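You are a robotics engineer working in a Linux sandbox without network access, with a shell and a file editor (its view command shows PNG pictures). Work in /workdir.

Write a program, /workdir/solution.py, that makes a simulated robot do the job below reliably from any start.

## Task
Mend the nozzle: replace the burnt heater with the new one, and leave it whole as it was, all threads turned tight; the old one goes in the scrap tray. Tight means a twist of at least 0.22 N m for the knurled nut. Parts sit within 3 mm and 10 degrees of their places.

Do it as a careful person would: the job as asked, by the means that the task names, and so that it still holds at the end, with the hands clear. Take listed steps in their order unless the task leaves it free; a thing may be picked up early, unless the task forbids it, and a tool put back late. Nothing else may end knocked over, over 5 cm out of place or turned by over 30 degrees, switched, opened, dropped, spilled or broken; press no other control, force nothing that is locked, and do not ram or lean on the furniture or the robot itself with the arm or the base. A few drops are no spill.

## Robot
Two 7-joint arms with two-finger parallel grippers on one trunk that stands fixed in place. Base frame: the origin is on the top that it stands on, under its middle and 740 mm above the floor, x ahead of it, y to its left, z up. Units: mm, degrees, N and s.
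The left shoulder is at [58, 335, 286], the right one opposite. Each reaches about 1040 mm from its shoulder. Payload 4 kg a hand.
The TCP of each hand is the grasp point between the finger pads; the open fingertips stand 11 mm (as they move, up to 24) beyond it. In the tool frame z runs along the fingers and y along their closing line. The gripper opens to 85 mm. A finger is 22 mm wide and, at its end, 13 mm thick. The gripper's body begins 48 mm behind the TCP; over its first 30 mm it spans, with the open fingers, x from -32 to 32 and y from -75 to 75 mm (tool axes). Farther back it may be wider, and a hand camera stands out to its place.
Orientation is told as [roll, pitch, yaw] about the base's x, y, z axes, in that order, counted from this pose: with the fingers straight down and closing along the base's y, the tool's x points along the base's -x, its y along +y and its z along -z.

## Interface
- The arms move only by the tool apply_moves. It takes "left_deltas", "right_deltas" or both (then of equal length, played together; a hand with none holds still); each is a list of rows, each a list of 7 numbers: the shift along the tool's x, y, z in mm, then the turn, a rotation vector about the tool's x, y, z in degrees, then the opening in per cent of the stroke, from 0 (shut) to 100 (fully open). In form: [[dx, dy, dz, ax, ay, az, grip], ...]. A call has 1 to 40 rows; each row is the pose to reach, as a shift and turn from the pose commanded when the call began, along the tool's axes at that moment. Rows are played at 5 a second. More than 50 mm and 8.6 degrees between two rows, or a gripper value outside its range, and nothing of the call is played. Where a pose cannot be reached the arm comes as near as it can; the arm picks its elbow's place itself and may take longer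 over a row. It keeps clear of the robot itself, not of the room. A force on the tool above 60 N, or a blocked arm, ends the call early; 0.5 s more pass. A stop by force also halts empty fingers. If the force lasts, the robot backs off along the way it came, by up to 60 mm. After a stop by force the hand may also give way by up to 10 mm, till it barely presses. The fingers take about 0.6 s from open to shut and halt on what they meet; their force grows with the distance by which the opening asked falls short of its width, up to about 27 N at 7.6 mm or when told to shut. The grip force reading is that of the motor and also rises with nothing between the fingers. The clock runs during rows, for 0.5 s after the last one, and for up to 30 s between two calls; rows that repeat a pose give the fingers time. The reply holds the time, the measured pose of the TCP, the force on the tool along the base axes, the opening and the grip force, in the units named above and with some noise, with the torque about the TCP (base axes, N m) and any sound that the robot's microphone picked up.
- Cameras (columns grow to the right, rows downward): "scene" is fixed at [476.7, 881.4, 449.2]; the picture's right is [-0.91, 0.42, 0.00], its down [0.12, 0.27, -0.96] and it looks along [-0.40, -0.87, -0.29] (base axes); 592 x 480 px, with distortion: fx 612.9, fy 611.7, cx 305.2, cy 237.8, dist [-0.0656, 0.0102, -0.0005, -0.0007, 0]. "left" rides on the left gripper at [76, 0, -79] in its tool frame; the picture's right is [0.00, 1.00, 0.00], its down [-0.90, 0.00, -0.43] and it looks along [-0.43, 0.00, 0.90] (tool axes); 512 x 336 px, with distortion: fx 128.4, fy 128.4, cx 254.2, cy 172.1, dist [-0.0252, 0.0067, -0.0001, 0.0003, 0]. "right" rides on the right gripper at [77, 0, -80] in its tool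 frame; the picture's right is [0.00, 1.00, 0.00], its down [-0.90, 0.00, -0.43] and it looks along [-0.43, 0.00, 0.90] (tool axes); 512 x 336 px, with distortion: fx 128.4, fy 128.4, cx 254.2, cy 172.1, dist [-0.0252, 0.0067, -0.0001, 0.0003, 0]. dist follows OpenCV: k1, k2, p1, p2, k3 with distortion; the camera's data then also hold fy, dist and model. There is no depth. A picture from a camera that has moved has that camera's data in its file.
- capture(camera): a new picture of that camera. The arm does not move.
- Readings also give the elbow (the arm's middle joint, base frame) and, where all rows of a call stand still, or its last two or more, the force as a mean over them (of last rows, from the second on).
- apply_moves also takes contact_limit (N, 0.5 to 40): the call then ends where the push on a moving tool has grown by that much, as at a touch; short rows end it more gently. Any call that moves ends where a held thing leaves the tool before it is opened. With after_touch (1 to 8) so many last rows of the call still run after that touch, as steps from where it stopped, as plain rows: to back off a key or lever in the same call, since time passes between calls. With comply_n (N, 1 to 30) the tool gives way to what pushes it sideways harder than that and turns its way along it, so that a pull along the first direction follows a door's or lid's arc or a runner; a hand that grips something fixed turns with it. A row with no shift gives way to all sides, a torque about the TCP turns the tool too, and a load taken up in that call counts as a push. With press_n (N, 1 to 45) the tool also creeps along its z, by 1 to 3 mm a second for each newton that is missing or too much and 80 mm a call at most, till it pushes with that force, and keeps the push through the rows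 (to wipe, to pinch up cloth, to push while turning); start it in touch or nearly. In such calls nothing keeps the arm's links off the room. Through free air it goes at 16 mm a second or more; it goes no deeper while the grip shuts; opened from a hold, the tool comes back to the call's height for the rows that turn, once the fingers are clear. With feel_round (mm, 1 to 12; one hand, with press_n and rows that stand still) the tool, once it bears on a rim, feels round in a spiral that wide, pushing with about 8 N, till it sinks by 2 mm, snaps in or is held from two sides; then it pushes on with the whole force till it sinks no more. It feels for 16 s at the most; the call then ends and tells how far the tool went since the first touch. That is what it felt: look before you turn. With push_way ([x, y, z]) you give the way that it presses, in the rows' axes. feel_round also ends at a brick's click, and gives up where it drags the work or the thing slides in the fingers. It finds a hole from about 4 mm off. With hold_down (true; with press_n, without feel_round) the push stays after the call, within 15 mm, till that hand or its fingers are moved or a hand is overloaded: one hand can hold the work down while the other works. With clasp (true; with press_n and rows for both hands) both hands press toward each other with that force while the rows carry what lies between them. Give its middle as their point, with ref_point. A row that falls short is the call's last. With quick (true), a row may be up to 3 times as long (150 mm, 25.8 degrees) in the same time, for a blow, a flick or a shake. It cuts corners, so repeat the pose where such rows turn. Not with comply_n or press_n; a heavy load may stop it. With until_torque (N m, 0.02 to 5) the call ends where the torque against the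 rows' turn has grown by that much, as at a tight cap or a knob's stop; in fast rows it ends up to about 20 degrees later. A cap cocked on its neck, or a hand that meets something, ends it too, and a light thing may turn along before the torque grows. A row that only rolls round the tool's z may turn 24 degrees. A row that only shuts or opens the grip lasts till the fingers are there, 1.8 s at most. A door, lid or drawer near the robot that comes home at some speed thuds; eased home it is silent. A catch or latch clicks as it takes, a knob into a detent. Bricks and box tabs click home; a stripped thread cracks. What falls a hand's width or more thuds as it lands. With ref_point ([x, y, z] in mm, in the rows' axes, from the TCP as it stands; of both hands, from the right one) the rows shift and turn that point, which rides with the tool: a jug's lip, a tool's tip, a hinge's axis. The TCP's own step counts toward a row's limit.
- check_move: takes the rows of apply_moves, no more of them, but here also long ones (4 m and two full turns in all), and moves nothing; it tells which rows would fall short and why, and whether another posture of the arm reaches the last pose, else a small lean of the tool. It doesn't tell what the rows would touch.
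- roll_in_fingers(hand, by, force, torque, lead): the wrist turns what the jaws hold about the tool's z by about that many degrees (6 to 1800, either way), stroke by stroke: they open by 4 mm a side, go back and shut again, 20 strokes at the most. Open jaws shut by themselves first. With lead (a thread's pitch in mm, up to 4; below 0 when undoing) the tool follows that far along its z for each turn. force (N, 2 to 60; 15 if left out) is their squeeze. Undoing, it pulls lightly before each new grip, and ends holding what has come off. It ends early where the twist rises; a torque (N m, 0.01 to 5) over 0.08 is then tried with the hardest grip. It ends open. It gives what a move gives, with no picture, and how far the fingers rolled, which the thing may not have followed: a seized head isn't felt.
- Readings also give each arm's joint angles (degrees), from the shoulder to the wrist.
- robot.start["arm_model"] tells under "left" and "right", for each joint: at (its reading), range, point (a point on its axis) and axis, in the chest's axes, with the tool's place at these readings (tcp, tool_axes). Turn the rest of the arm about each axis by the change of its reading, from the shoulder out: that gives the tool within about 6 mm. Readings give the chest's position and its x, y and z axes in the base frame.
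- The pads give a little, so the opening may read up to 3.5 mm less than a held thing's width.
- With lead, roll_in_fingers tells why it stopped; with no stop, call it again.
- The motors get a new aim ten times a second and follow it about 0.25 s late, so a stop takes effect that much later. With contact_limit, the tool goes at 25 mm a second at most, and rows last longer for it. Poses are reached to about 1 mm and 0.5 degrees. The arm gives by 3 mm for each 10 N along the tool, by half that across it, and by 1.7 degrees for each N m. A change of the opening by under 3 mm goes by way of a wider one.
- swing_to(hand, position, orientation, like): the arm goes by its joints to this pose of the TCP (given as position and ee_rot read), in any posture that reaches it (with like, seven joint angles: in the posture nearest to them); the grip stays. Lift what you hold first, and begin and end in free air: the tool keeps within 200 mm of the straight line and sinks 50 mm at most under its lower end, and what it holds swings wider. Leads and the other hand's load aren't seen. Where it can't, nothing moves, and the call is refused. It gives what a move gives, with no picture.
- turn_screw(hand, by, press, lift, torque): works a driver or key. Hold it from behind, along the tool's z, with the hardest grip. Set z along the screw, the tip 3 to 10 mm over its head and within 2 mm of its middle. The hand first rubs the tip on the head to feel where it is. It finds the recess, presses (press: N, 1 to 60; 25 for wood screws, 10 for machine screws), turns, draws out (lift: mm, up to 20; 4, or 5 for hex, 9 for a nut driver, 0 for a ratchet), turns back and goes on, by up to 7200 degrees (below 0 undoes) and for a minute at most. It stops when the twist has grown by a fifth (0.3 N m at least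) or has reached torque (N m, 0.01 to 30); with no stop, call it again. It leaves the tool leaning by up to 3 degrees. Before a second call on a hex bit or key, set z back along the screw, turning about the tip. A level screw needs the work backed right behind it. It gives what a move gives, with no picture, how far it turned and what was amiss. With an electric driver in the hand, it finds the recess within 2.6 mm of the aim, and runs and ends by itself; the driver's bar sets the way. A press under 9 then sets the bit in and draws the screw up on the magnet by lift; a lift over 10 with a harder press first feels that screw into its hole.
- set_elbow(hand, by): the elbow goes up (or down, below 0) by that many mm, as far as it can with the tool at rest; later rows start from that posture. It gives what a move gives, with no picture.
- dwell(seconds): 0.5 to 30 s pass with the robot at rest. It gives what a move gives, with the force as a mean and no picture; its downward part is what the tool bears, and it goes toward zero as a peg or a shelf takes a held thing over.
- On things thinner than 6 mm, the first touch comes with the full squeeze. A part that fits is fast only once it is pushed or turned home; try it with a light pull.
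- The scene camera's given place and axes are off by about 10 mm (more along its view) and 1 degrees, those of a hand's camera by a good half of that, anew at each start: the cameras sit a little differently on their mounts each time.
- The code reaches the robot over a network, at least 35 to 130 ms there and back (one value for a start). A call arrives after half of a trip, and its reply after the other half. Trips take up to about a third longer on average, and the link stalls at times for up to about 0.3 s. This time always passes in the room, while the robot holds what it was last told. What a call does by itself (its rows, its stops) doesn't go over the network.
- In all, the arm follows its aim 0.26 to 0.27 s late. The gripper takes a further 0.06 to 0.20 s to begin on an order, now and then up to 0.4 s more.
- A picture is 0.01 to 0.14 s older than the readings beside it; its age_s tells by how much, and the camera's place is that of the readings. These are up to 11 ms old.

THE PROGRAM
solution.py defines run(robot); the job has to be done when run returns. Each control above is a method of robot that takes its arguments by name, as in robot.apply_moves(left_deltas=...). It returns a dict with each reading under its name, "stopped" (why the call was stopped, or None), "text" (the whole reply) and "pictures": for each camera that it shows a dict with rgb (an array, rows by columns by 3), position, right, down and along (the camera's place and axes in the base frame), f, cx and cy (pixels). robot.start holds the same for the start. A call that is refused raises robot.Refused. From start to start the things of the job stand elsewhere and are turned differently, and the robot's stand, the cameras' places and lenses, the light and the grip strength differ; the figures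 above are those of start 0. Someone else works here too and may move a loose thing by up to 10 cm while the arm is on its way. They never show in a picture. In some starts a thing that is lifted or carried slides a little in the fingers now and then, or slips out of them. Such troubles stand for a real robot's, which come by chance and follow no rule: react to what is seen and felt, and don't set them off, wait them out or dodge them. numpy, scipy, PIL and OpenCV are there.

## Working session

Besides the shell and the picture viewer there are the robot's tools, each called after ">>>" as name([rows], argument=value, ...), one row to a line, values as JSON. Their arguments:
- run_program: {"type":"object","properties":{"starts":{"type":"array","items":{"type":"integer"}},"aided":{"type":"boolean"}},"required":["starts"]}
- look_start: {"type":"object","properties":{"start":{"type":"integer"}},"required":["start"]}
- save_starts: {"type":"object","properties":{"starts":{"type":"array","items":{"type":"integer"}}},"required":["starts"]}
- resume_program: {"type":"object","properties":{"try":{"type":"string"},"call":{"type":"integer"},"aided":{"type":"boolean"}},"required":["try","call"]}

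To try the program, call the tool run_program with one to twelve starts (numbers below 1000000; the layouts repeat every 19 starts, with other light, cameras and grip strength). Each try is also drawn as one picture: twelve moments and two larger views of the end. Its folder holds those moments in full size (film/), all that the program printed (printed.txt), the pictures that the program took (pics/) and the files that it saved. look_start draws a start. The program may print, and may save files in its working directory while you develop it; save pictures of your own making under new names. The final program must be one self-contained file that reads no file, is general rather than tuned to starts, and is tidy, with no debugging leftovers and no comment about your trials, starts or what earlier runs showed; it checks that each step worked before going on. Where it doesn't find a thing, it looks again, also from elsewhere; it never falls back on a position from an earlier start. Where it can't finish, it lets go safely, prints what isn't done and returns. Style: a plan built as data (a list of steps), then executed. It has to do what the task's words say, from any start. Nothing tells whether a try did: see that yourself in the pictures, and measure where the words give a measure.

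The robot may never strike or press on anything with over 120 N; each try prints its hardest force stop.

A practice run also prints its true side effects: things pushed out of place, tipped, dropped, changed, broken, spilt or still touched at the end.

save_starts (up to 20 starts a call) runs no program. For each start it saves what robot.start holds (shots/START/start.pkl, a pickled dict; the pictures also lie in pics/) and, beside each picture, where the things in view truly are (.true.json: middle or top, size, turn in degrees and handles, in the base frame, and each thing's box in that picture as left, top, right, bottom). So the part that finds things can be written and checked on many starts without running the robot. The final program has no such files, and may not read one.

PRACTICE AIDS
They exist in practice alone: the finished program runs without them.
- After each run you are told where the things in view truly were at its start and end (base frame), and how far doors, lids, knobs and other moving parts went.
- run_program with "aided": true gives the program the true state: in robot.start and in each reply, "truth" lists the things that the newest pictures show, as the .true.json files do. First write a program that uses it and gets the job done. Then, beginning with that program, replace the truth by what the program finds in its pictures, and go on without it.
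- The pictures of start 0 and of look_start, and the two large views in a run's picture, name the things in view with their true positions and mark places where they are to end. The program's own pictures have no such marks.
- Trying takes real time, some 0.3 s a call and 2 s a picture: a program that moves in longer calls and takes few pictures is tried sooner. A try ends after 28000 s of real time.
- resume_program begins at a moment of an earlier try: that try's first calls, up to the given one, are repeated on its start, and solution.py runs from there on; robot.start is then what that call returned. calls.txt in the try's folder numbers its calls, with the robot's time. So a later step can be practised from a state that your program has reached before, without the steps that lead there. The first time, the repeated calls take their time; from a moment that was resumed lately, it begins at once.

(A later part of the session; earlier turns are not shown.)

View /tmp/a.png

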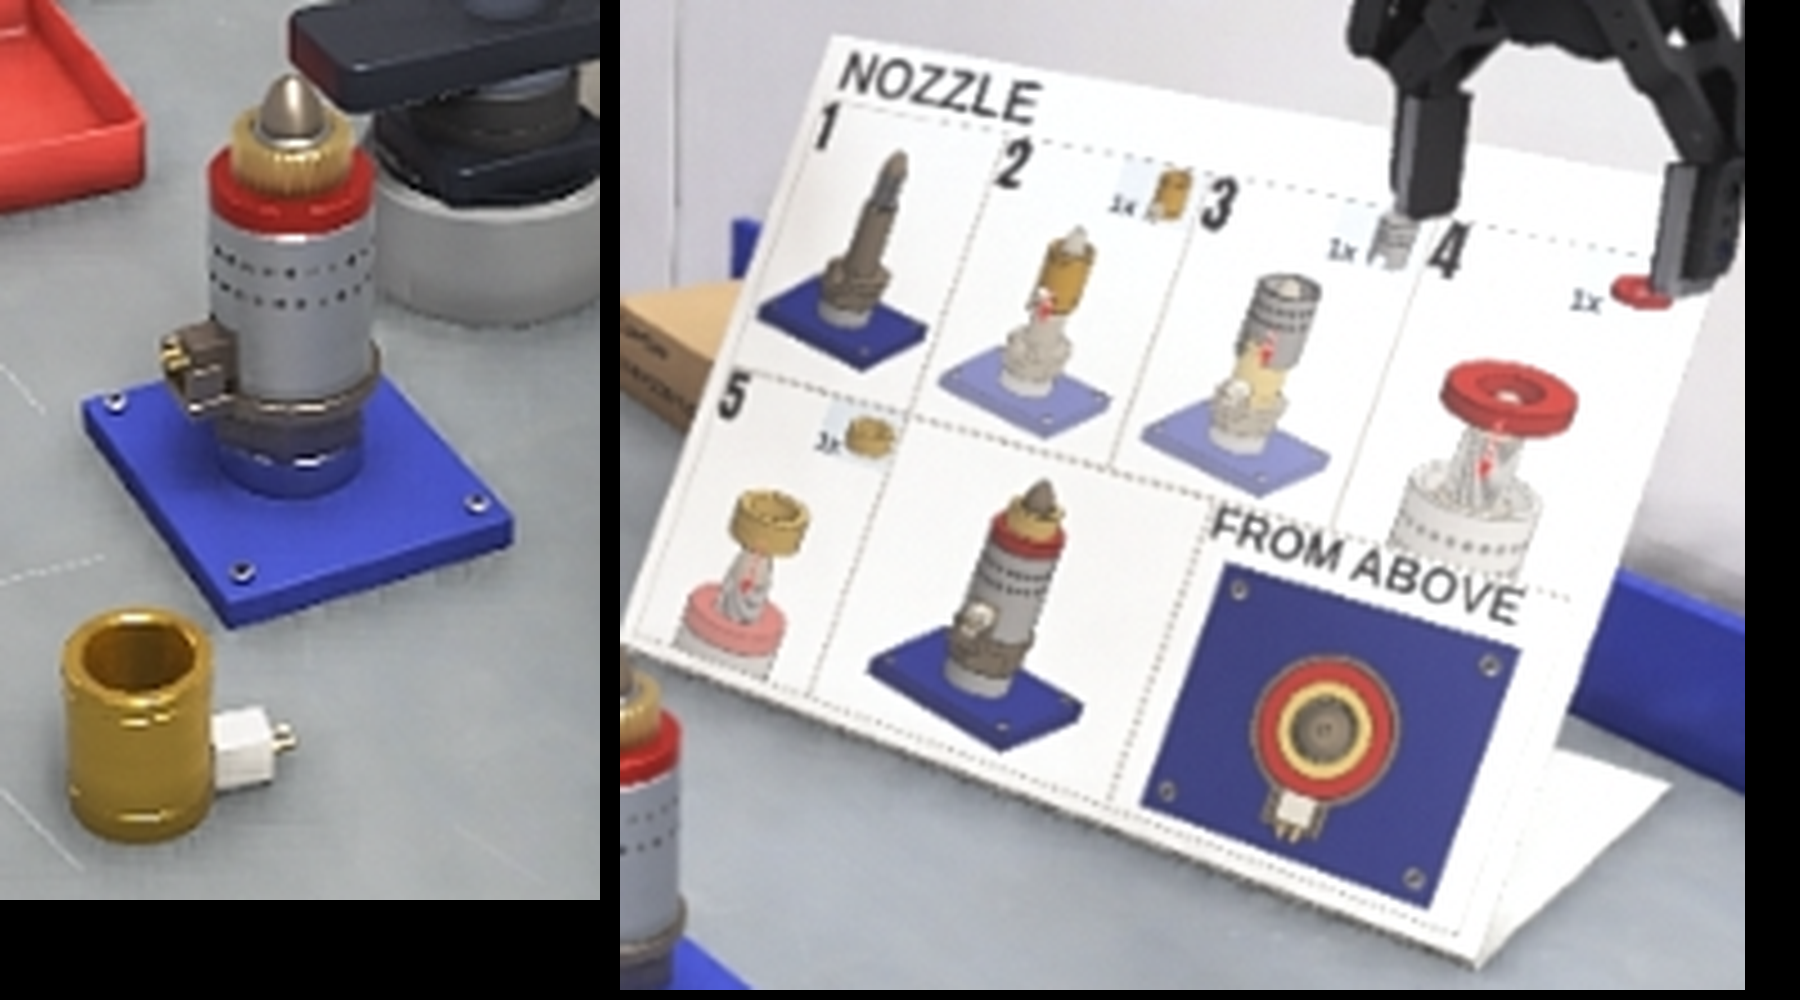

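View /tmp/b.png

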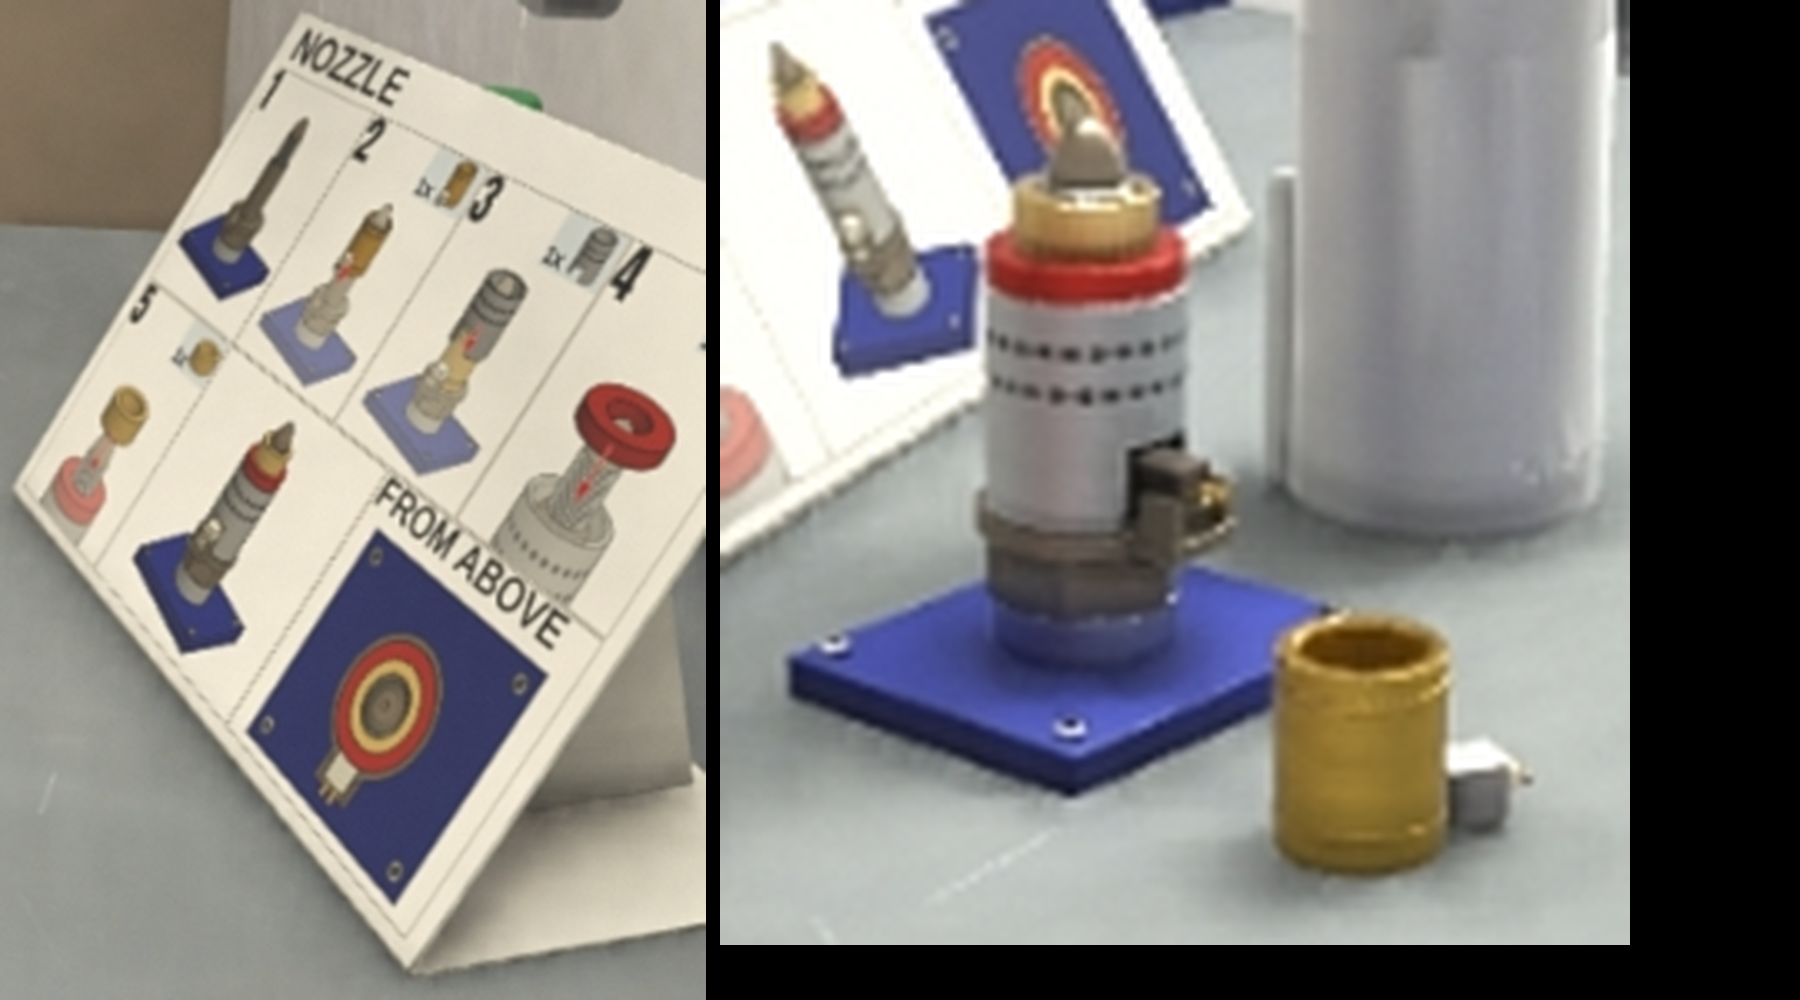

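View /tmp/c.png

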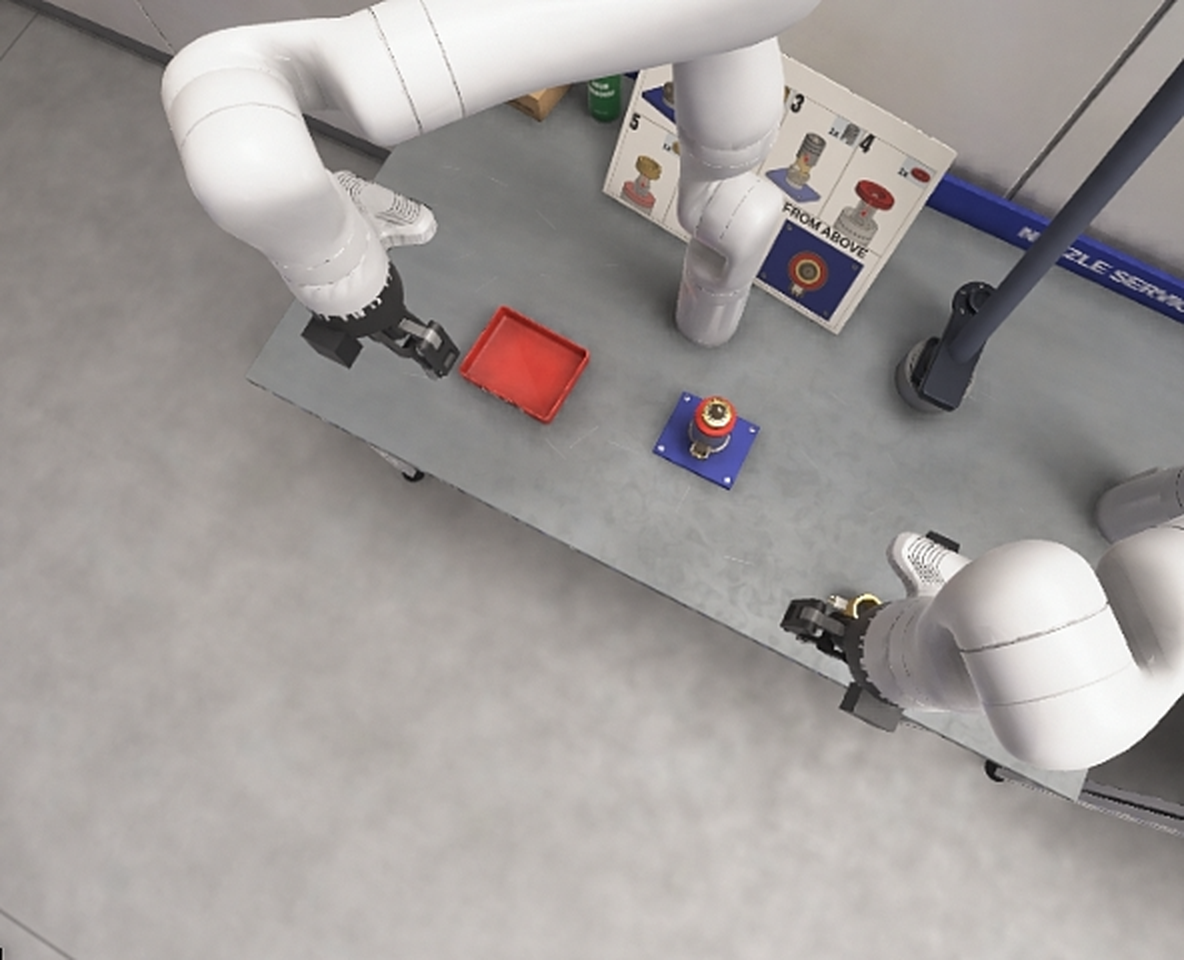

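```bash
mkdir -p /workdir/dev; cd /workdir; cat > dev/base.py <<'EOF'
import numpy as np, pickle, time
from scipy.spatial.transform import Rotation as Rot
R0=np.diag([-1.,1.,-1.])
def rot_of(rpy): return Rot.from_euler('xyz',rpy,degrees=True).as_matrix()@R0
def rpy_of(R): return Rot.from_matrix(R@R0.T).as_euler('xyz',degrees=True)
class Bot:
    def __init__(s,robot):
        s.r=robot; s.last=robot.start; s.grip={'left':100,'right':100}; s.n=0
    def pose(s,h): return np.array(s.last[h+'_position']),rot_of(s.last[h+'_ee_rot'])
    def rows(s,h,p,R,step=40,astep=8,grip=None,frm=None):
        p0,Ra=frm or s.pose(h)
        d=Ra.T@(np.array(p)-p0); w=Rot.from_matrix(Ra.T@R).as_rotvec(degrees=True)
        n=int(max(1,np.ceil(np.linalg.norm(d)/step),np.ceil(np.linalg.norm(w)/astep)))
        g=s.grip[h] if grip is None else grip
        return [[*(d*k/n),*(w*k/n),g] for k in range(1,n+1)]
    def call(s,name,**kw):
        r=getattr(s.r,name)(**kw)
        if 'left_position' in r: s.last=r
        return r
    def go(s,h,p,R,step=40,astep=8,grip=None,hold=0,**kw):
        rows=s.rows(h,p,R,step,astep,grip)
        rows+= [rows[-1]]*hold
        if grip is not None: s.grip[h]=grip
        r=s.call('apply_moves',**{h+'_deltas':[[float(v) for v in x] for x in rows]},**kw)
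        s.show(h,'go %s %s'%(np.round(p,1),np.round(rpy_of(R),1)),r)
        return r
    def show(s,h,tag,r):
        print(tag,'->',r['time_s'],r[h+'_position'],r[h+'_ee_rot'],'F',r[h+'_wrist_force'],'T',r[h+'_wrist_torque'],'w',r[h+'_grip_width'],r[h+'_finger_force'],'q',r[h+'_joint angles'],'STOP' ,r['stopped'])
    def check(s,h,p,R):
        p0,Ra=s.pose(h)
        d=Ra.T@(np.array(p)-p0); w=Rot.from_matrix(Ra.T@R).as_rotvec(degrees=True)
        return s.r.check_move(**{h+'_deltas':[[*map(float,d),*map(float,w),s.grip[h]]]})
    def snap(s,c,tag=''):
        r=s.call('capture',camera=c)
        pickle.dump(r,open('snap%02d_%s%s.pkl'%(s.n,c,tag),'wb')); s.n+=1
        return r
EOF
cat > dev/e1.py <<'EOF'
def run(robot):
    b=Bot(robot)
    print(dir(robot))
    print(robot.start.get('truth'))
    t=time.time()
    r=b.check('right',[130,100,200],rot_of([0,0,0])); print(r); print(time.time()-t)
    for h in ['left','right']:
        for z in [200,100]:
            for yaw in [-135,-90,-45,0,45,90,135,179]:
                r=b.check(h,[130,100,z],rot_of([0,0,yaw])); print(h,z,yaw,r['text'])
    r=b.go('right',[300,50,300],rot_of([0,0,0])); print({k:v for k,v in r.items() if k!='pictures'}, r['pictures'].keys())
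    r=b.snap('right'); print(r.keys())
    b.go('right',[220,100,230],rot_of([0,0,0])); b.snap('right')
    b.go('right',[220,100,230],rot_of([0,0,90])); 
    b.go('right',[220,100,230],rot_of([0,0,170])); b.snap('right'); b.snap('scene'); b.snap('left')
EOF
cat dev/base.py dev/e1.py > solution.py
```

```text
(no output)
```

>>> run_program(starts=[7], aided=true)

```text
start 7: the program ran to its end; ended at 11 s after 42 calls; force stops 0; side effects: none; picture: runs/003_start7/film.png
truly, at the start (base frame, mm): heater middle [219.0, 216.0, 25.0], turned -99.0 degrees; heat guard middle [130.0, 100.0, 80.0], turned 90.0 degrees; clamp ring middle [130.0, 100.0, 115.0], turned 90.0 degrees; knurled nut middle [130.0, 100.0, 126.0], turned 90.0 degrees; burnt heater middle [142.0, 100.0, 75.0], turned 90.0 degrees; scrap tray top [150.0, -180.0, 4.0], turned 87.0 degrees
truly, at the end (base frame, mm): heater middle [219.0, 216.0, 25.0], turned -99.0 degrees; heat guard middle [130.0, 100.0, 80.0], turned 90.0 degrees; clamp ring middle [130.0, 100.0, 115.0], turned 90.0 degrees; knurled nut middle [130.0, 100.0, 126.0], turned 90.0 degrees; burnt heater middle [142.0, 100.0, 75.0], turned 90.0 degrees; scrap tray top [150.0, -180.0, 4.0], turned 87.0 degrees; scrap tray middle [150.0, -180.0, 15.0], turned 87.0 degrees; leaflet middle [-196.0, 120.0, 133.0], turned 101.0 degrees
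l's z of: [350.0, -60.0]\nchest position: [0.1, 0.0, 285.8]\nchest axes: [[1.0, 0.0, 0.0], [0.0, 1.0, 0.0], [0.0, 0.0, 1.0]]", 'time_s': 4.4, 'left_position': [319.6, 330.3, 402.2], 'left_ee_rot': [0.0, 0.0, 0.0], 'left_wrist_force': [-0.1, -0.1, -0.2], 'left_wrist_torque': [-0.04, 0.0, 0.01], 'left_grip_width': 85.3, 'left_finger_force': 0.0, 'left_joint angles': [69.7, -16.8, 50.4, 97.1, 12.9, 93.7, 160.3], 'left_elbow': [25.6, 440.5, 691.8], 'right_position': [300.7, 49.7, 299.4], 'right_ee_rot': [0.0, -0.1, 0.0], 'right_wrist_force': [0.3, -0.2, 0.1], 'right_wrist_torque': [-0.01, 0.02, -0.02], 'right_grip_width': 85.4, 'right_finger_force': 0.0, 'right_joint angles': [51.5, 20.3, -8.6, 83.2, 3.1, 76.7, 119.6], 'right_elbow': [154.5, -221.0, 680.7], "right joints allow a turn about the tool's z of": [350.0, -60.0], 'chest position': [0.1, 0.0, 285.8], 'chest axes': [[1.0, 0.0, 0.0], [0.0, 1.0, 0.0], [0.0, 0.0, 1.0]], 'truth': [{'name': 'heater', 'centre': [219.0, 216.0, 25.0], 'size': [41.0, 64.0, 50.0], 'yaw': -99.0, 'tilt': 0, 'foot_top_z': [0.0, 50.0]}, {'name': 'heat guard', 'centre': [130.0, 100.0, 80.0], 'size': [52.0, 52.0, 60.0], 'yaw': 90.0, 'tilt': 0, 'foot_top_z': [50.0, 110.0]}, {'name': 'clamp ring', 'centre': [130.0, 100.0, 115.0], 'size': [52.0, 52.0, 9.0], 'yaw': 90.0, 'tilt': 0, 'foot_top_z': [110.0, 119.0]}, {'name': 'knurled nut', 'centre': [130.0, 100.0, 126.0], 'size': [37.0, 37.0, 15.0], 'yaw': 90.0, 'tilt': 0, 'foot_top_z': [119.0, 134.0]}, {'name': 'burnt heater', 'centre': [142.0, 100.0, 75.0], 'size': [41.0, 64.0, 50.0], 'yaw': 90.0, 'tilt': 0, 'foot_top_z': [50.0, 100.0]}, {'name': 'scrap tray', 'top': [150.0, -180.0, 4.0], 'size': [142.0, 112.0], 'yaw': 87.0}, {'name': 'scrap tray', 'centre': [150.0, -180.0, 15.0], 'size': [150.0, 120.0, 30.0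], 'yaw': 87.0, 'tilt': 0, 'foot_top_z': [0.0, 30.0]}]} dict_keys([])
dict_keys(['stopped', 'text', 'taken', 'truth', 'pictures'])
go [220 100 230] [0. 0. 0.] -> 5.7 [219.7, 98.6, 229.5] [-0.2, -0.1, 0.0] F [-0.8, 0.3, -0.3] T [-0.02, -0.03, 0.03] w 85.4 0.1 q [63.2, 24.6, -9.2, 90.2, 4.4, 65.6, 106.5] STOP None
go [220 100 230] [ 0.  0. 90.] -> 8.9 [220.5, 102.1, 231.3] [0.1, -0.2, 90.1] F [-0.4, 0.2, 0.2] T [0.03, -0.02, 0.0] w 85.4 0.1 q [37.2, 33.9, -52.6, 88.5, 27.8, 71.3, 176.0] STOP None
go [220 100 230] [  0.   0. 170.] -> 10.7 [218.5, 100.8, 230.4] [-0.1, -0.4, 126.4] F [-0.2, 0.4, -0.7] T [-0.03, 0.0, -0.02] w 85.4 0.0 q [35.0, 76.5, -118.1, 89.1, 75.4, 117.1, 175.4] STOP None
```

```bash
cd /workdir; ls -R runs/003_start7; cut -c1-700 runs/003_start7/printed.txt | head -80; head -50 runs/003_start7/calls.txt | cut -c1-200 | tail -12
```

```text
runs/003_start7:
calls.txt
film
film.png
pics
printed.txt
snap00_right.pkl
snap01_right.pkl
snap02_right.pkl
snap03_scene.pkl
snap04_left.pkl
solution.py

runs/003_start7/film:
00_0s.png
01_0s.png
02_6s.png
03_6s.png
04_6s.png
05_11s.png
06_11s.png
07_11s.png
08_11s.png
09_11s.png
10_11s.png
11_11s.png

runs/003_start7/pics:
000_left.json
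000_left.png
000_right.json
000_right.png
000_scene.json
000_scene.png
035_right.json
035_right.png
038_right.json
038_right.png
041_right.json
041_right.png
043_scene.json
043_scene.png
044_left.json
044_left.png
['Refused', '__class__', '__delattr__', '__dict__', '__dir__', '__doc__', '__eq__', '__firstlineno__', '__format__', '__ge__', '__getattr__', '__getattribute__', '__getstate__', '__gt__', '__hash__', '__init__', '__init_subclass__', '__le__', '__lt__', '__module__', '__ne__', '__new__', '__reduce__', '__reduce_ex__', '__repr__', '__setattr__', '__sizeof__', '__static_attributes__', '__str__', '__subclasshook__', '__weakref__', '_answer', '_n', 'start']
[{'name': 'heater', 'centre': [219.0, 216.0, 25.0], 'size': [41.0, 64.0, 50.0], 'yaw': -99.0, 'tilt': 0, 'foot_top_z': [0.0, 50.0]}, {'name': 'heat guard', 'centre': [130.0, 100.0, 80.0], 'size': [52.0, 52.0, 60.0], 'yaw': 90.0, 'tilt': 0, 'foot_top_z': [50.0, 110.0]}, {'name': 'clamp ring', 'centre': [130.0, 100.0, 115.0], 'size': [52.0, 52.0, 9.0], 'yaw': 90.0, 'tilt': 0, 'foot_top_z': [110.0, 119.0]}, {'name': 'knurled nut', 'centre': [130.0, 100.0, 126.0], 'size': [37.0, 37.0, 15.0], 'yaw': 90.0, 'tilt': 0, 'foot_top_z': [119.0, 134.0]}, {'name': 'burnt heater', 'centre': [142.0, 100.0, 75.0], 'size': [41.0, 64.0, 50.0], 'yaw': 90.0, 'tilt': 0, 'foot_top_z': [50.0, 100.0]}, {'name': 'scr
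{'stopped': None, 'text': 'every row is in reach', 'every row is in reach': '', 'truth': [{'name': 'heater', 'centre': [219.0, 216.0, 25.0], 'size': [41.0, 64.0, 50.0], 'yaw': -99.0, 'tilt': 0, 'foot_top_z': [0.0, 50.0]}, {'name': 'heat guard', 'centre': [130.0, 100.0, 80.0], 'size': [52.0, 52.0, 60.0], 'yaw': 90.0, 'tilt': 0, 'foot_top_z': [50.0, 110.0]}, {'name': 'clamp ring', 'centre': [130.0, 100.0, 115.0], 'size': [52.0, 52.0, 9.0], 'yaw': 90.0, 'tilt': 0, 'foot_top_z': [110.0, 119.0]}, {'name': 'knurled nut', 'centre': [130.0, 100.0, 126.0], 'size': [37.0, 37.0, 15.0], 'yaw': 90.0, 'tilt': 0, 'foot_top_z': [119.0, 134.0]}, {'name': 'burnt heater', 'centre': [142.0, 100.0, 75.0], 'size'
0.37388157844543457
left 200 -135 left hand would fall short: row 1 (row 1: joint 1, 7 at its end (1 is at the shoulder); short by 23.0 mm and 9.0 degrees; another posture of the arm reaches the last pose)
left 200 -90 every row is in reach
left 200 -45 every row is in reach
left 200 0 every row is in reach
left 200 45 every row is in reach
left 200 90 every row is in reach
left 200 135 every row is in reach
left 200 179 every row is in reach
left 100 -135 left hand would fall short: row 1 (row 1: joint 1, 7 at its end (1 is at the shoulder); short by 52.0 mm and 16.0 degrees; another posture of the arm reaches the last pose)
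left 100 -90 left hand would fall short: row 1 (row 1: joint 1 at its end (1 is at the shoulder); short by 51.0 mm and 11.0 degrees; another posture of the arm reaches the last pose)
left 100 -45 every row is in reach
left 100 0 every row is in reach
left 100 45 every row is in reach
left 100 90 every row is in reach
left 100 135 every row is in reach
left 100 179 every row is in reach
right 200 -135 every row is in reach
right 200 -90 every row is in reach
right 200 -45 every row is in reach
right 200 0 every row is in reach
right 200 45 every row is in reach
right 200 90 every row is in reach
right 200 135 every row is in reach
right 200 179 right hand would fall short: row 1 (row 1: joint 6, 7 at its end (1 is at the shoulder); short by 110.0 mm and 51.0 degrees; another posture of the arm reaches the last pose)
right 100 -135 every row is in reach
right 100 -90 every row is in reach
right 100 -45 every row is in reach
right 100 0 every row is in reach
right 100 45 every row is in reach
right 100 90 every row is in reach
right 100 135 every row is in reach
right 100 179 right hand would fall short: row 1 (row 1: joint 6, 7 at its end (1 is at the shoulder); short by 113.0 mm and 46.0 degrees; another posture of the arm reaches the last pose)
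go [300  50 300] [0. 0. 0.] -> 4.4 [300.7, 49.7, 299.4] [0.0, -0.1, 0.0] F [0.3, -0.2, 0.1] T [-0.01, 0.02, -0.02] w 85.4 0.0 q [51.5, 20.3, -8.6, 83.2, 3.1, 76.7, 119.6] STOP None
{'stopped': None, 'text': "time_s: 4.4\nleft_position: [319.6, 330.3, 402.2]\nleft_ee_rot: [0.0, 0.0, 0.0]\nleft_wrist_force: [-0.1, -0.1, -0.2]\nleft_wrist_torque: [-0.04, 0.0, 0.01]\nleft_grip_width: 85.3\nleft_finger_force: 0.0\nleft_joint angles: [69.7, -16.8, 50.4, 97.1, 12.9, 93.7, 160.3]\nleft_elbow: [25.6, 440.5, 691.8]\nright_position: [300.7, 49.7, 299.4]\nright_ee_rot: [0.0, -0.1, 0.0]\nright_wrist_force: [0.3, -0.2, 0.1]\nright_wrist_torque: [-0.01, 0.02, -0.02]\nright_grip_width: 85.4\nright_finger_force: 0.0\nright_joint angles: [51.5, 20.3, -8.6, 83.2, 3.1, 76.7, 119.6]\nright_elbow: [154.5, -221.0, 680.7]\nright joints allow a turn about the tool's z of: [350.0, -60.0]\nchest
dict_keys(['stopped', 'text', 'taken', 'truth', 'pictures'])
go [220 100 230] [0. 0. 0.] -> 5.7 [219.7, 98.6, 229.5] [-0.2, -0.1, 0.0] F [-0.8, 0.3, -0.3] T [-0.02, -0.03, 0.03] w 85.4 0.1 q [63.2, 24.6, -9.2, 90.2, 4.4, 65.6, 106.5] STOP None
go [220 100 230] [ 0.  0. 90.] -> 8.9 [220.5, 102.1, 231.3] [0.1, -0.2, 90.1] F [-0.4, 0.2, 0.2] T [0.03, -0.02, 0.0] w 85.4 0.1 q [37.2, 33.9, -52.6, 88.5, 27.8, 71.3, 176.0] STOP None
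go [220 100 230] [  0.   0. 170.] -> 10.7 [218.5, 100.8, 230.4] [-0.1, -0.4, 126.4] F [-0.2, 0.4, -0.7] T [-0.03, 0.0, -0.02] w 85.4 0.0 q [35.0, 76.5, -118.1, 89.1, 75.4, 117.1, 175.4] STOP None
31 2.5 s check_move
32 2.6 s check_move
33 2.7 s check_move
34 4.4 s apply_moves
35 4.5 s capture
36 5.7 s apply_moves
37 5.8 s capture
38 8.9 s apply_moves
39 10.7 s apply_moves
40 10.8 s capture
41 10.9 s capture
42 11.0 s capture
```

View /workdir/runs/003_start7/film.png

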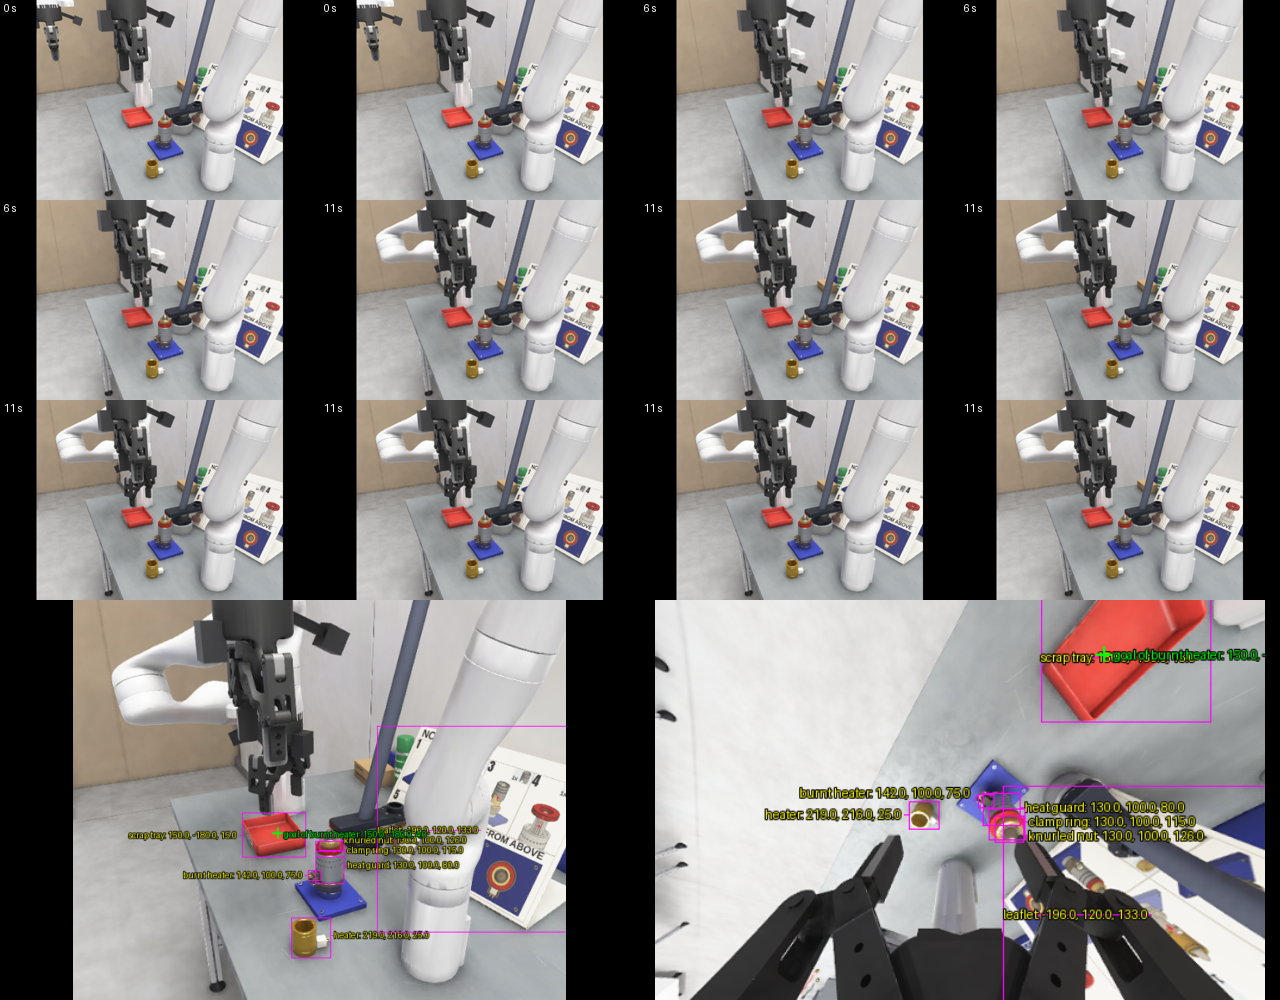

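```bash
cd /workdir; cat > dev/e2.py <<'EOF'
def run(robot):
    b=Bot(robot); h='right'; D=rot_of([0,0,0])
    def T(r):
        print('   ',[(t['name'],t['centre'],t['yaw'],t['tilt']) for t in r.get('truth',[]) if 'centre' in t and t['name'] not in('leaflet','scrap tray')])
    b.go('left',[330,480,400],D)
    b.go(h,[300,50,300],D)
    b.go(h,[170,100,230],D,hold=2); b.snap(h)
    b.go(h,[130,100,200],D,hold=2); b.snap(h)
    b.go(h,[130,100,170],D,hold=2,grip=70); b.snap(h);b.snap('scene')
    b.go(h,[130,100,142],D,step=10,hold=2,contact_limit=5); b.snap(h);b.snap('scene')
    b.go(h,[130,100,142],D,hold=4,grip=0); b.snap(h);b.snap('scene')
    r=b.call('roll_in_fingers',hand=h,by=-90,force=30,lead=-2); print(r['text']); T(r)
    b.snap(h);T(b.snap('scene'))
EOF
cat dev/base.py dev/e2.py > solution.py
cat > dev/mont.py <<'EOF'
import sys,glob,pickle,numpy as np
from PIL import Image,ImageDraw
def load(f):
    r=pickle.load(open(f,'rb')); return list(r['pictures'].values())[0]
def mont(ims,cols,out='/tmp/m.png'):
    w=max(i.size[0] for i in ims);h=max(i.size[1] for i in ims)
    W=Image.new('RGB',(w*cols,h*((len(ims)+cols-1)//cols)))
    for j,im in enumerate(ims): W.paste(im,((j%cols)*w,(j//cols)*h))
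    W.save(out)
if __name__=='__main__':
    # mont.py out cols scale x0,y0,x1,y1 files...
    out,cols,sc,box=sys.argv[1],int(sys.argv[2]),float(sys.argv[3]),sys.argv[4]
    ims=[]
    for f in sys.argv[5:]:
        im=Image.fromarray(load(f)['rgb']) if f.endswith('pkl') else Image.open(f).convert('RGB')
        if box!='-': im=im.crop(tuple(map(int,box.split(','))))
        im=im.resize((int(im.size[0]*sc),int(im.size[1]*sc)),Image.BICUBIC)
        ImageDraw.Draw(im).text((3,3),'/'.join(f.split('/')[-2:]),fill=(255,0,255)); ims.append(im)
    mont(ims,cols,out)
EOF
```

```text
(no output)
```

>>> run_program(starts=[7], aided=true)

```text
start 7: the program ran to its end; ended at 20 s after 18 calls; force stops 0; side effects: none; picture: runs/004_start7/film.png
truly, at the start (base frame, mm): heater middle [219.0, 216.0, 25.0], turned -99.0 degrees; heat guard middle [130.0, 100.0, 80.0], turned 90.0 degrees; clamp ring middle [130.0, 100.0, 115.0], turned 90.0 degrees; knurled nut middle [130.0, 100.0, 126.0], turned 90.0 degrees; burnt heater middle [142.0, 100.0, 75.0], turned 90.0 degrees; scrap tray top [150.0, -180.0, 4.0], turned 87.0 degrees
truly, at the end (base frame, mm): heater middle [219.0, 216.0, 25.0], turned -99.0 degrees; heat guard middle [130.0, 100.0, 80.0], turned 90.0 degrees; clamp ring middle [130.0, 100.0, 115.0], turned 90.0 degrees; knurled nut middle [130.0, 100.0, 127.0], turned 180.0 degrees; burnt heater middle [142.0, 100.0, 75.0], turned 90.0 degrees; scrap tray top [150.0, -180.0, 4.0], turned 87.0 degrees; scrap tray middle [150.0, -180.0, 15.0], turned 87.0 degrees; leaflet middle [-196.0, 120.0, 133.0], turned 101.0 degrees
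] [-0.3, 0.0, 0.0] F [0.0, -0.4, 0.3] T [0.02, 0.01, -0.01] w 85.3 0.0 q [80.5, -33.4, 64.7, 92.1, 30.3, 101.8, 166.9] STOP None
go [300  50 300] [0. 0. 0.] -> 3.1 [299.8, 48.8, 299.4] [0.0, -0.1, 0.0] F [-0.6, 0.2, -0.5] T [-0.01, -0.01, 0.03] w 85.4 0.1 q [51.6, 20.2, -8.6, 83.4, 3.1, 76.7, 119.6] STOP None
go [170 100 230] [0. 0. 0.] -> 4.9 [172.3, 101.3, 228.7] [0.0, 0.0, 0.0] F [0.5, 0.8, 0.1] T [0.02, -0.03, 0.0] w 85.4 0.1 q [67.4, 23.3, -11.2, 92.6, 4.9, 64.5, 100.1] STOP None
go [130 100 200] [0. 0. 0.] -> 6.4 [129.4, 100.6, 202.3] [0.0, 0.0, 0.0] F [-0.1, -0.1, 0.8] T [0.03, 0.02, 0.01] w 85.4 0.0 q [71.9, 24.0, -12.4, 97.1, 5.8, 59.5, 93.8] STOP None
go [130 100 170] [0. 0. 0.] -> 7.7 [128.4, 100.6, 170.6] [0.0, 0.0, 0.0] F [-0.6, -0.3, 0.8] T [-0.01, -0.03, 0.02] w 59.4 0.0 q [73.3, 26.2, -10.6, 100.2, 5.8, 54.1, 93.7] STOP None
go [130 100 142] [0. 0. 0.] -> 10.0 [129.3, 99.2, 141.4] [0.0, 0.0, 0.0] F [0.7, 0.7, 0.6] T [-0.01, 0.02, -0.02] w 59.4 0.0 q [73.3, 28.6, -10.5, 102.7, 6.7, 49.2, 93.1] STOP None
go [130 100 142] [0. 0. 0.] -> 11.8 [130.8, 100.2, 142.8] [0.0, 0.0, 0.0] F [-0.8, 1.9, 0.9] T [-0.03, 0.01, 0.04] w 36.9 42.9 q [73.1, 28.7, -10.6, 102.4, 6.6, 49.6, 93.3] STOP None
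time_s: 19.3
left_position: [329.5, 478.6, 398.4]
left_ee_rot: [0.0, 0.0, 0.0]
left_wrist_force: [-0.3, 0.0, 0.8]
left_mean force: [-0.03, 0.01, -0.01]
left_wrist_torque: [0.02, 0.0, -0.03]
left_grip_width: 85.3
left_finger_force: 0.1
left_joint angles: [80.5, -33.2, 64.7, 92.1, 30.4, 101.7, 166.9]
left_elbow: [31.5, 553.4, 640.7]
right_position: [130.2, 100.8, 142.7]
right_ee_rot: [0.0, -0.2, 90.0]
right_wrist_force: [0.0, -0.7, -0.1]
right_mean force: [-0.06, 0.0, 0.42]
right_wrist_torque: [-0.02, 0.02, 0.02]
right_grip_width: 54.7
right_finger_force: 0.1
right_joint angles: [48.9, 37.6, -49.2, 101.6, 33.6, 56.5, 158.5]
right_elbow: [229.3, -145.5, 623.7]
chest position: [0.1, 0.0, 285.8]
chest axes: [[1.0, 0.0, 0.0], [0.0, 1.0, 0.0], [0.0, 0.0, 1.0]]
fingers rolled: -90.0
strokes: 2
    [('heater', [219.0, 216.0, 25.0], -99.0, 0), ('heat guard', [130.0, 100.0, 80.0], 90.0, 0), ('clamp ring', [130.0, 100.0, 115.0], 90.0, 0), ('knurled nut', [130.0, 100.0, 127.0], 180.0, 0), ('burnt heater', [142.0, 100.0, 75.0], 90.0, 0)]
    [('heater', [219.0, 216.0, 25.0], -99.0, 0), ('heat guard', [130.0, 100.0, 80.0], 90.0, 0), ('clamp ring', [130.0, 100.0, 115.0], 90.0, 0), ('knurled nut', [130.0, 100.0, 127.0], 180.0, 0), ('burnt heater', [142.0, 100.0, 75.0], 90.0, 0)]
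```

```bash
cd /workdir; R=runs/004_start7; python3 dev/mont.py /tmp/m.png 3 2.4 136,60,376,260 $R/snap*right.pkl; python3 dev/mont.py /tmp/n.png 2 2.5 150,130,450,440 $R/snap06_scene.pkl $R/snap09_scene.pkl;  ls $R
```

```text
calls.txt
film
film.png
pics
printed.txt
snap00_right.pkl
snap01_right.pkl
snap02_right.pkl
snap03_scene.pkl
snap04_right.pkl
snap05_scene.pkl
snap06_right.pkl
snap07_scene.pkl
snap08_right.pkl
snap09_scene.pkl
solution.pyTraceback (most recent call last):
  File "/workdir/dev/mont.py", line 15, in <module>
    im=Image.fromarray(load(f)['rgb']) if f.endswith('pkl') else Image.open(f).convert('RGB')
                       ~~~~^^^
  File "/workdir/dev/mont.py", line 4, in load
    r=pickle.load(open(f,'rb')); return list(r['pictures'].values())[0]
                  ~~~~^^^^^^^^
FileNotFoundError: [Errno 2] No such file or directory: 'runs/004_start7/snap06_scene.pkl'
```

View /tmp/m.png

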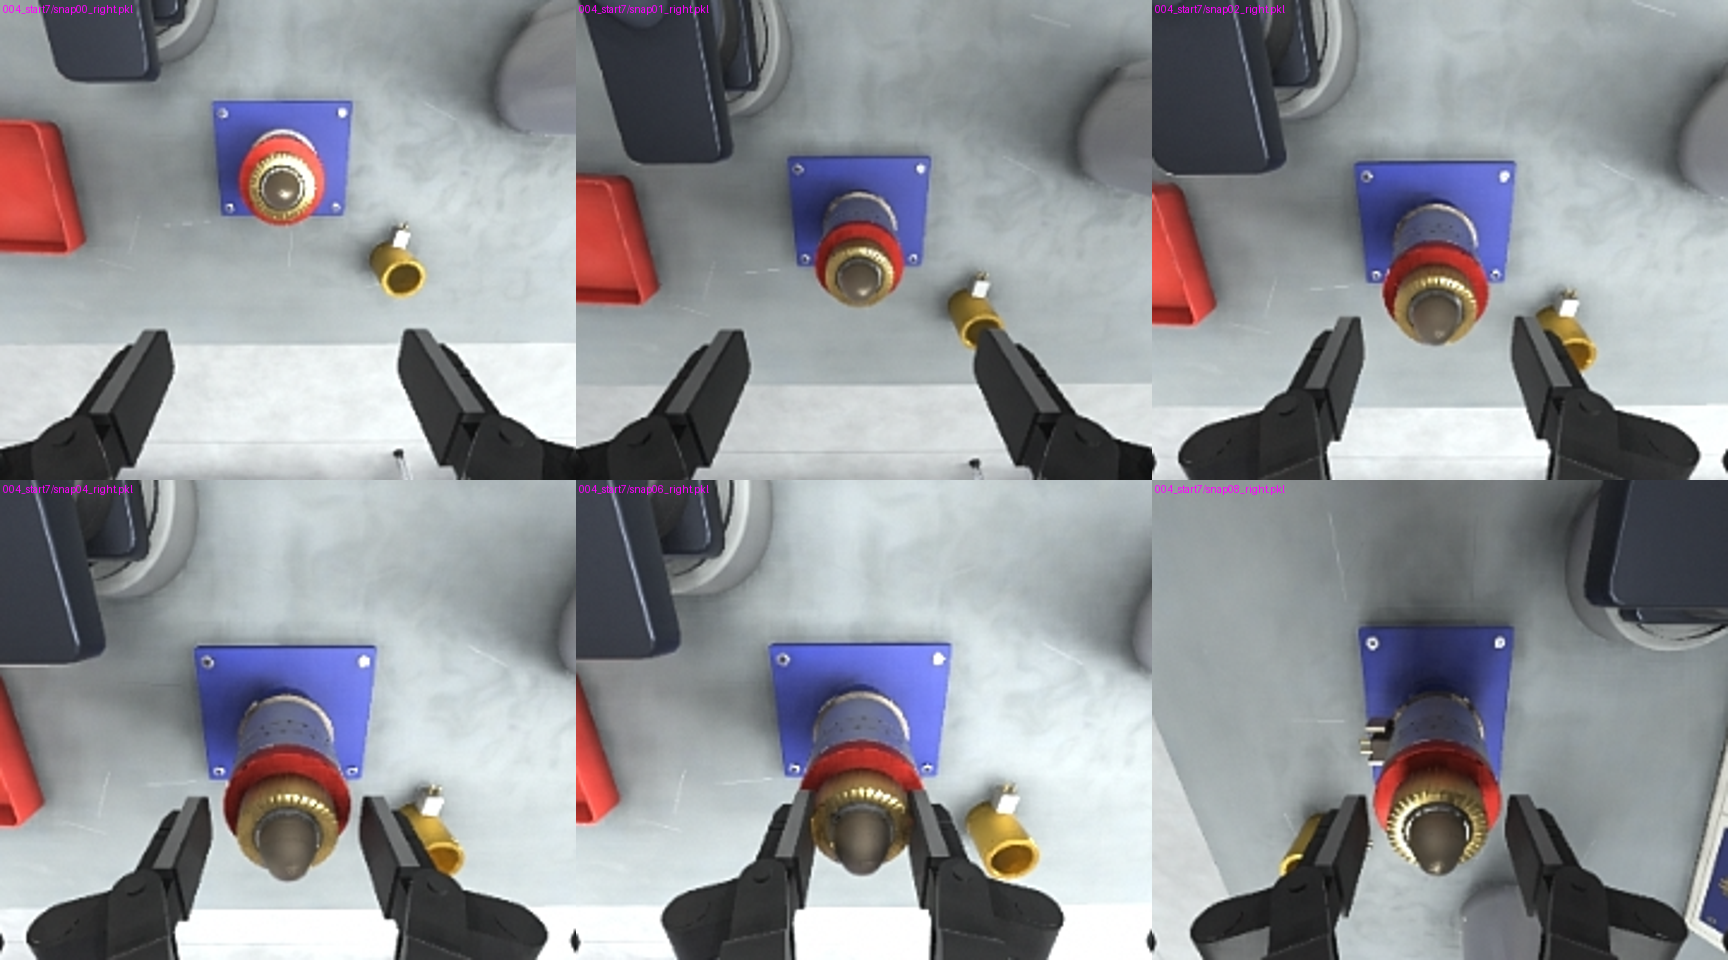

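```bash
cd /workdir; cat >> dev/base.py <<'EOF'
import builtins
_log=open('log.txt','w')
def print(*a): builtins.print(*a,file=_log,flush=True)
def T(r):
    print('   ',[(t['name'],t['centre'],t['yaw'],t['tilt']) for t in r.get('truth',[]) if 'centre' in t and t['name'] not in('leaflet','scrap tray')])
def extra(r): print('   +',{k:v for k,v in r.items() if not k.startswith(('left_','right_','chest')) and k not in('text','truth','pictures')})
EOF
cat > dev/e3.py <<'EOF'
def run(robot):
    b=Bot(robot); h='right'; D=rot_of([0,0,0]); b.grip[h]=65
    for k in range(8):
        r=b.call('roll_in_fingers',hand=h,by=-360,force=20,lead=-2); b.show(h,'roll',r); extra(r); T(r)
        if r[h+'_grip_width']<40: break
    b.snap(h);T(b.snap('scene'))
EOF
cat dev/base.py dev/e3.py > solution.py; tail -5 runs/004_start7/calls.txt
```

```text
14 11.9 s capture
15 12.0 s capture
16 19.3 s roll_in_fingers
17 19.4 s capture
18 19.5 s capture
```

>>> resume_program(try="runs/004_start7", call=18, aided=true)

```text
start 7: the program ran to its end; ended at 384 s after 10 calls; force stops 0; side effects: none; picture: runs/005_start7/film.png
truly, at the start (base frame, mm): heater middle [219.0, 216.0, 25.0], turned -99.0 degrees; heat guard middle [130.0, 100.0, 80.0], turned 90.0 degrees; clamp ring middle [130.0, 100.0, 115.0], turned 90.0 degrees; knurled nut middle [130.0, 100.0, 126.0], turned 90.0 degrees; burnt heater middle [142.0, 100.0, 75.0], turned 90.0 degrees; scrap tray top [150.0, -180.0, 4.0], turned 87.0 degrees
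truly, at the end (base frame, mm): heater middle [219.0, 216.0, 25.0], turned -99.0 degrees; heat guard middle [130.0, 100.0, 80.0], turned 90.0 degrees; clamp ring middle [130.0, 100.0, 115.0], turned 90.0 degrees; knurled nut middle [130.0, 100.0, 133.0], turned -178.0 degrees; burnt heater middle [142.0, 100.0, 75.0], turned 90.0 degrees; scrap tray top [150.0, -180.0, 4.0], turned 87.0 degrees; scrap tray middle [150.0, -180.0, 15.0], turned 87.0 degrees; leaflet middle [-196.0, 120.0, 133.0], turned 101.0 degrees
```

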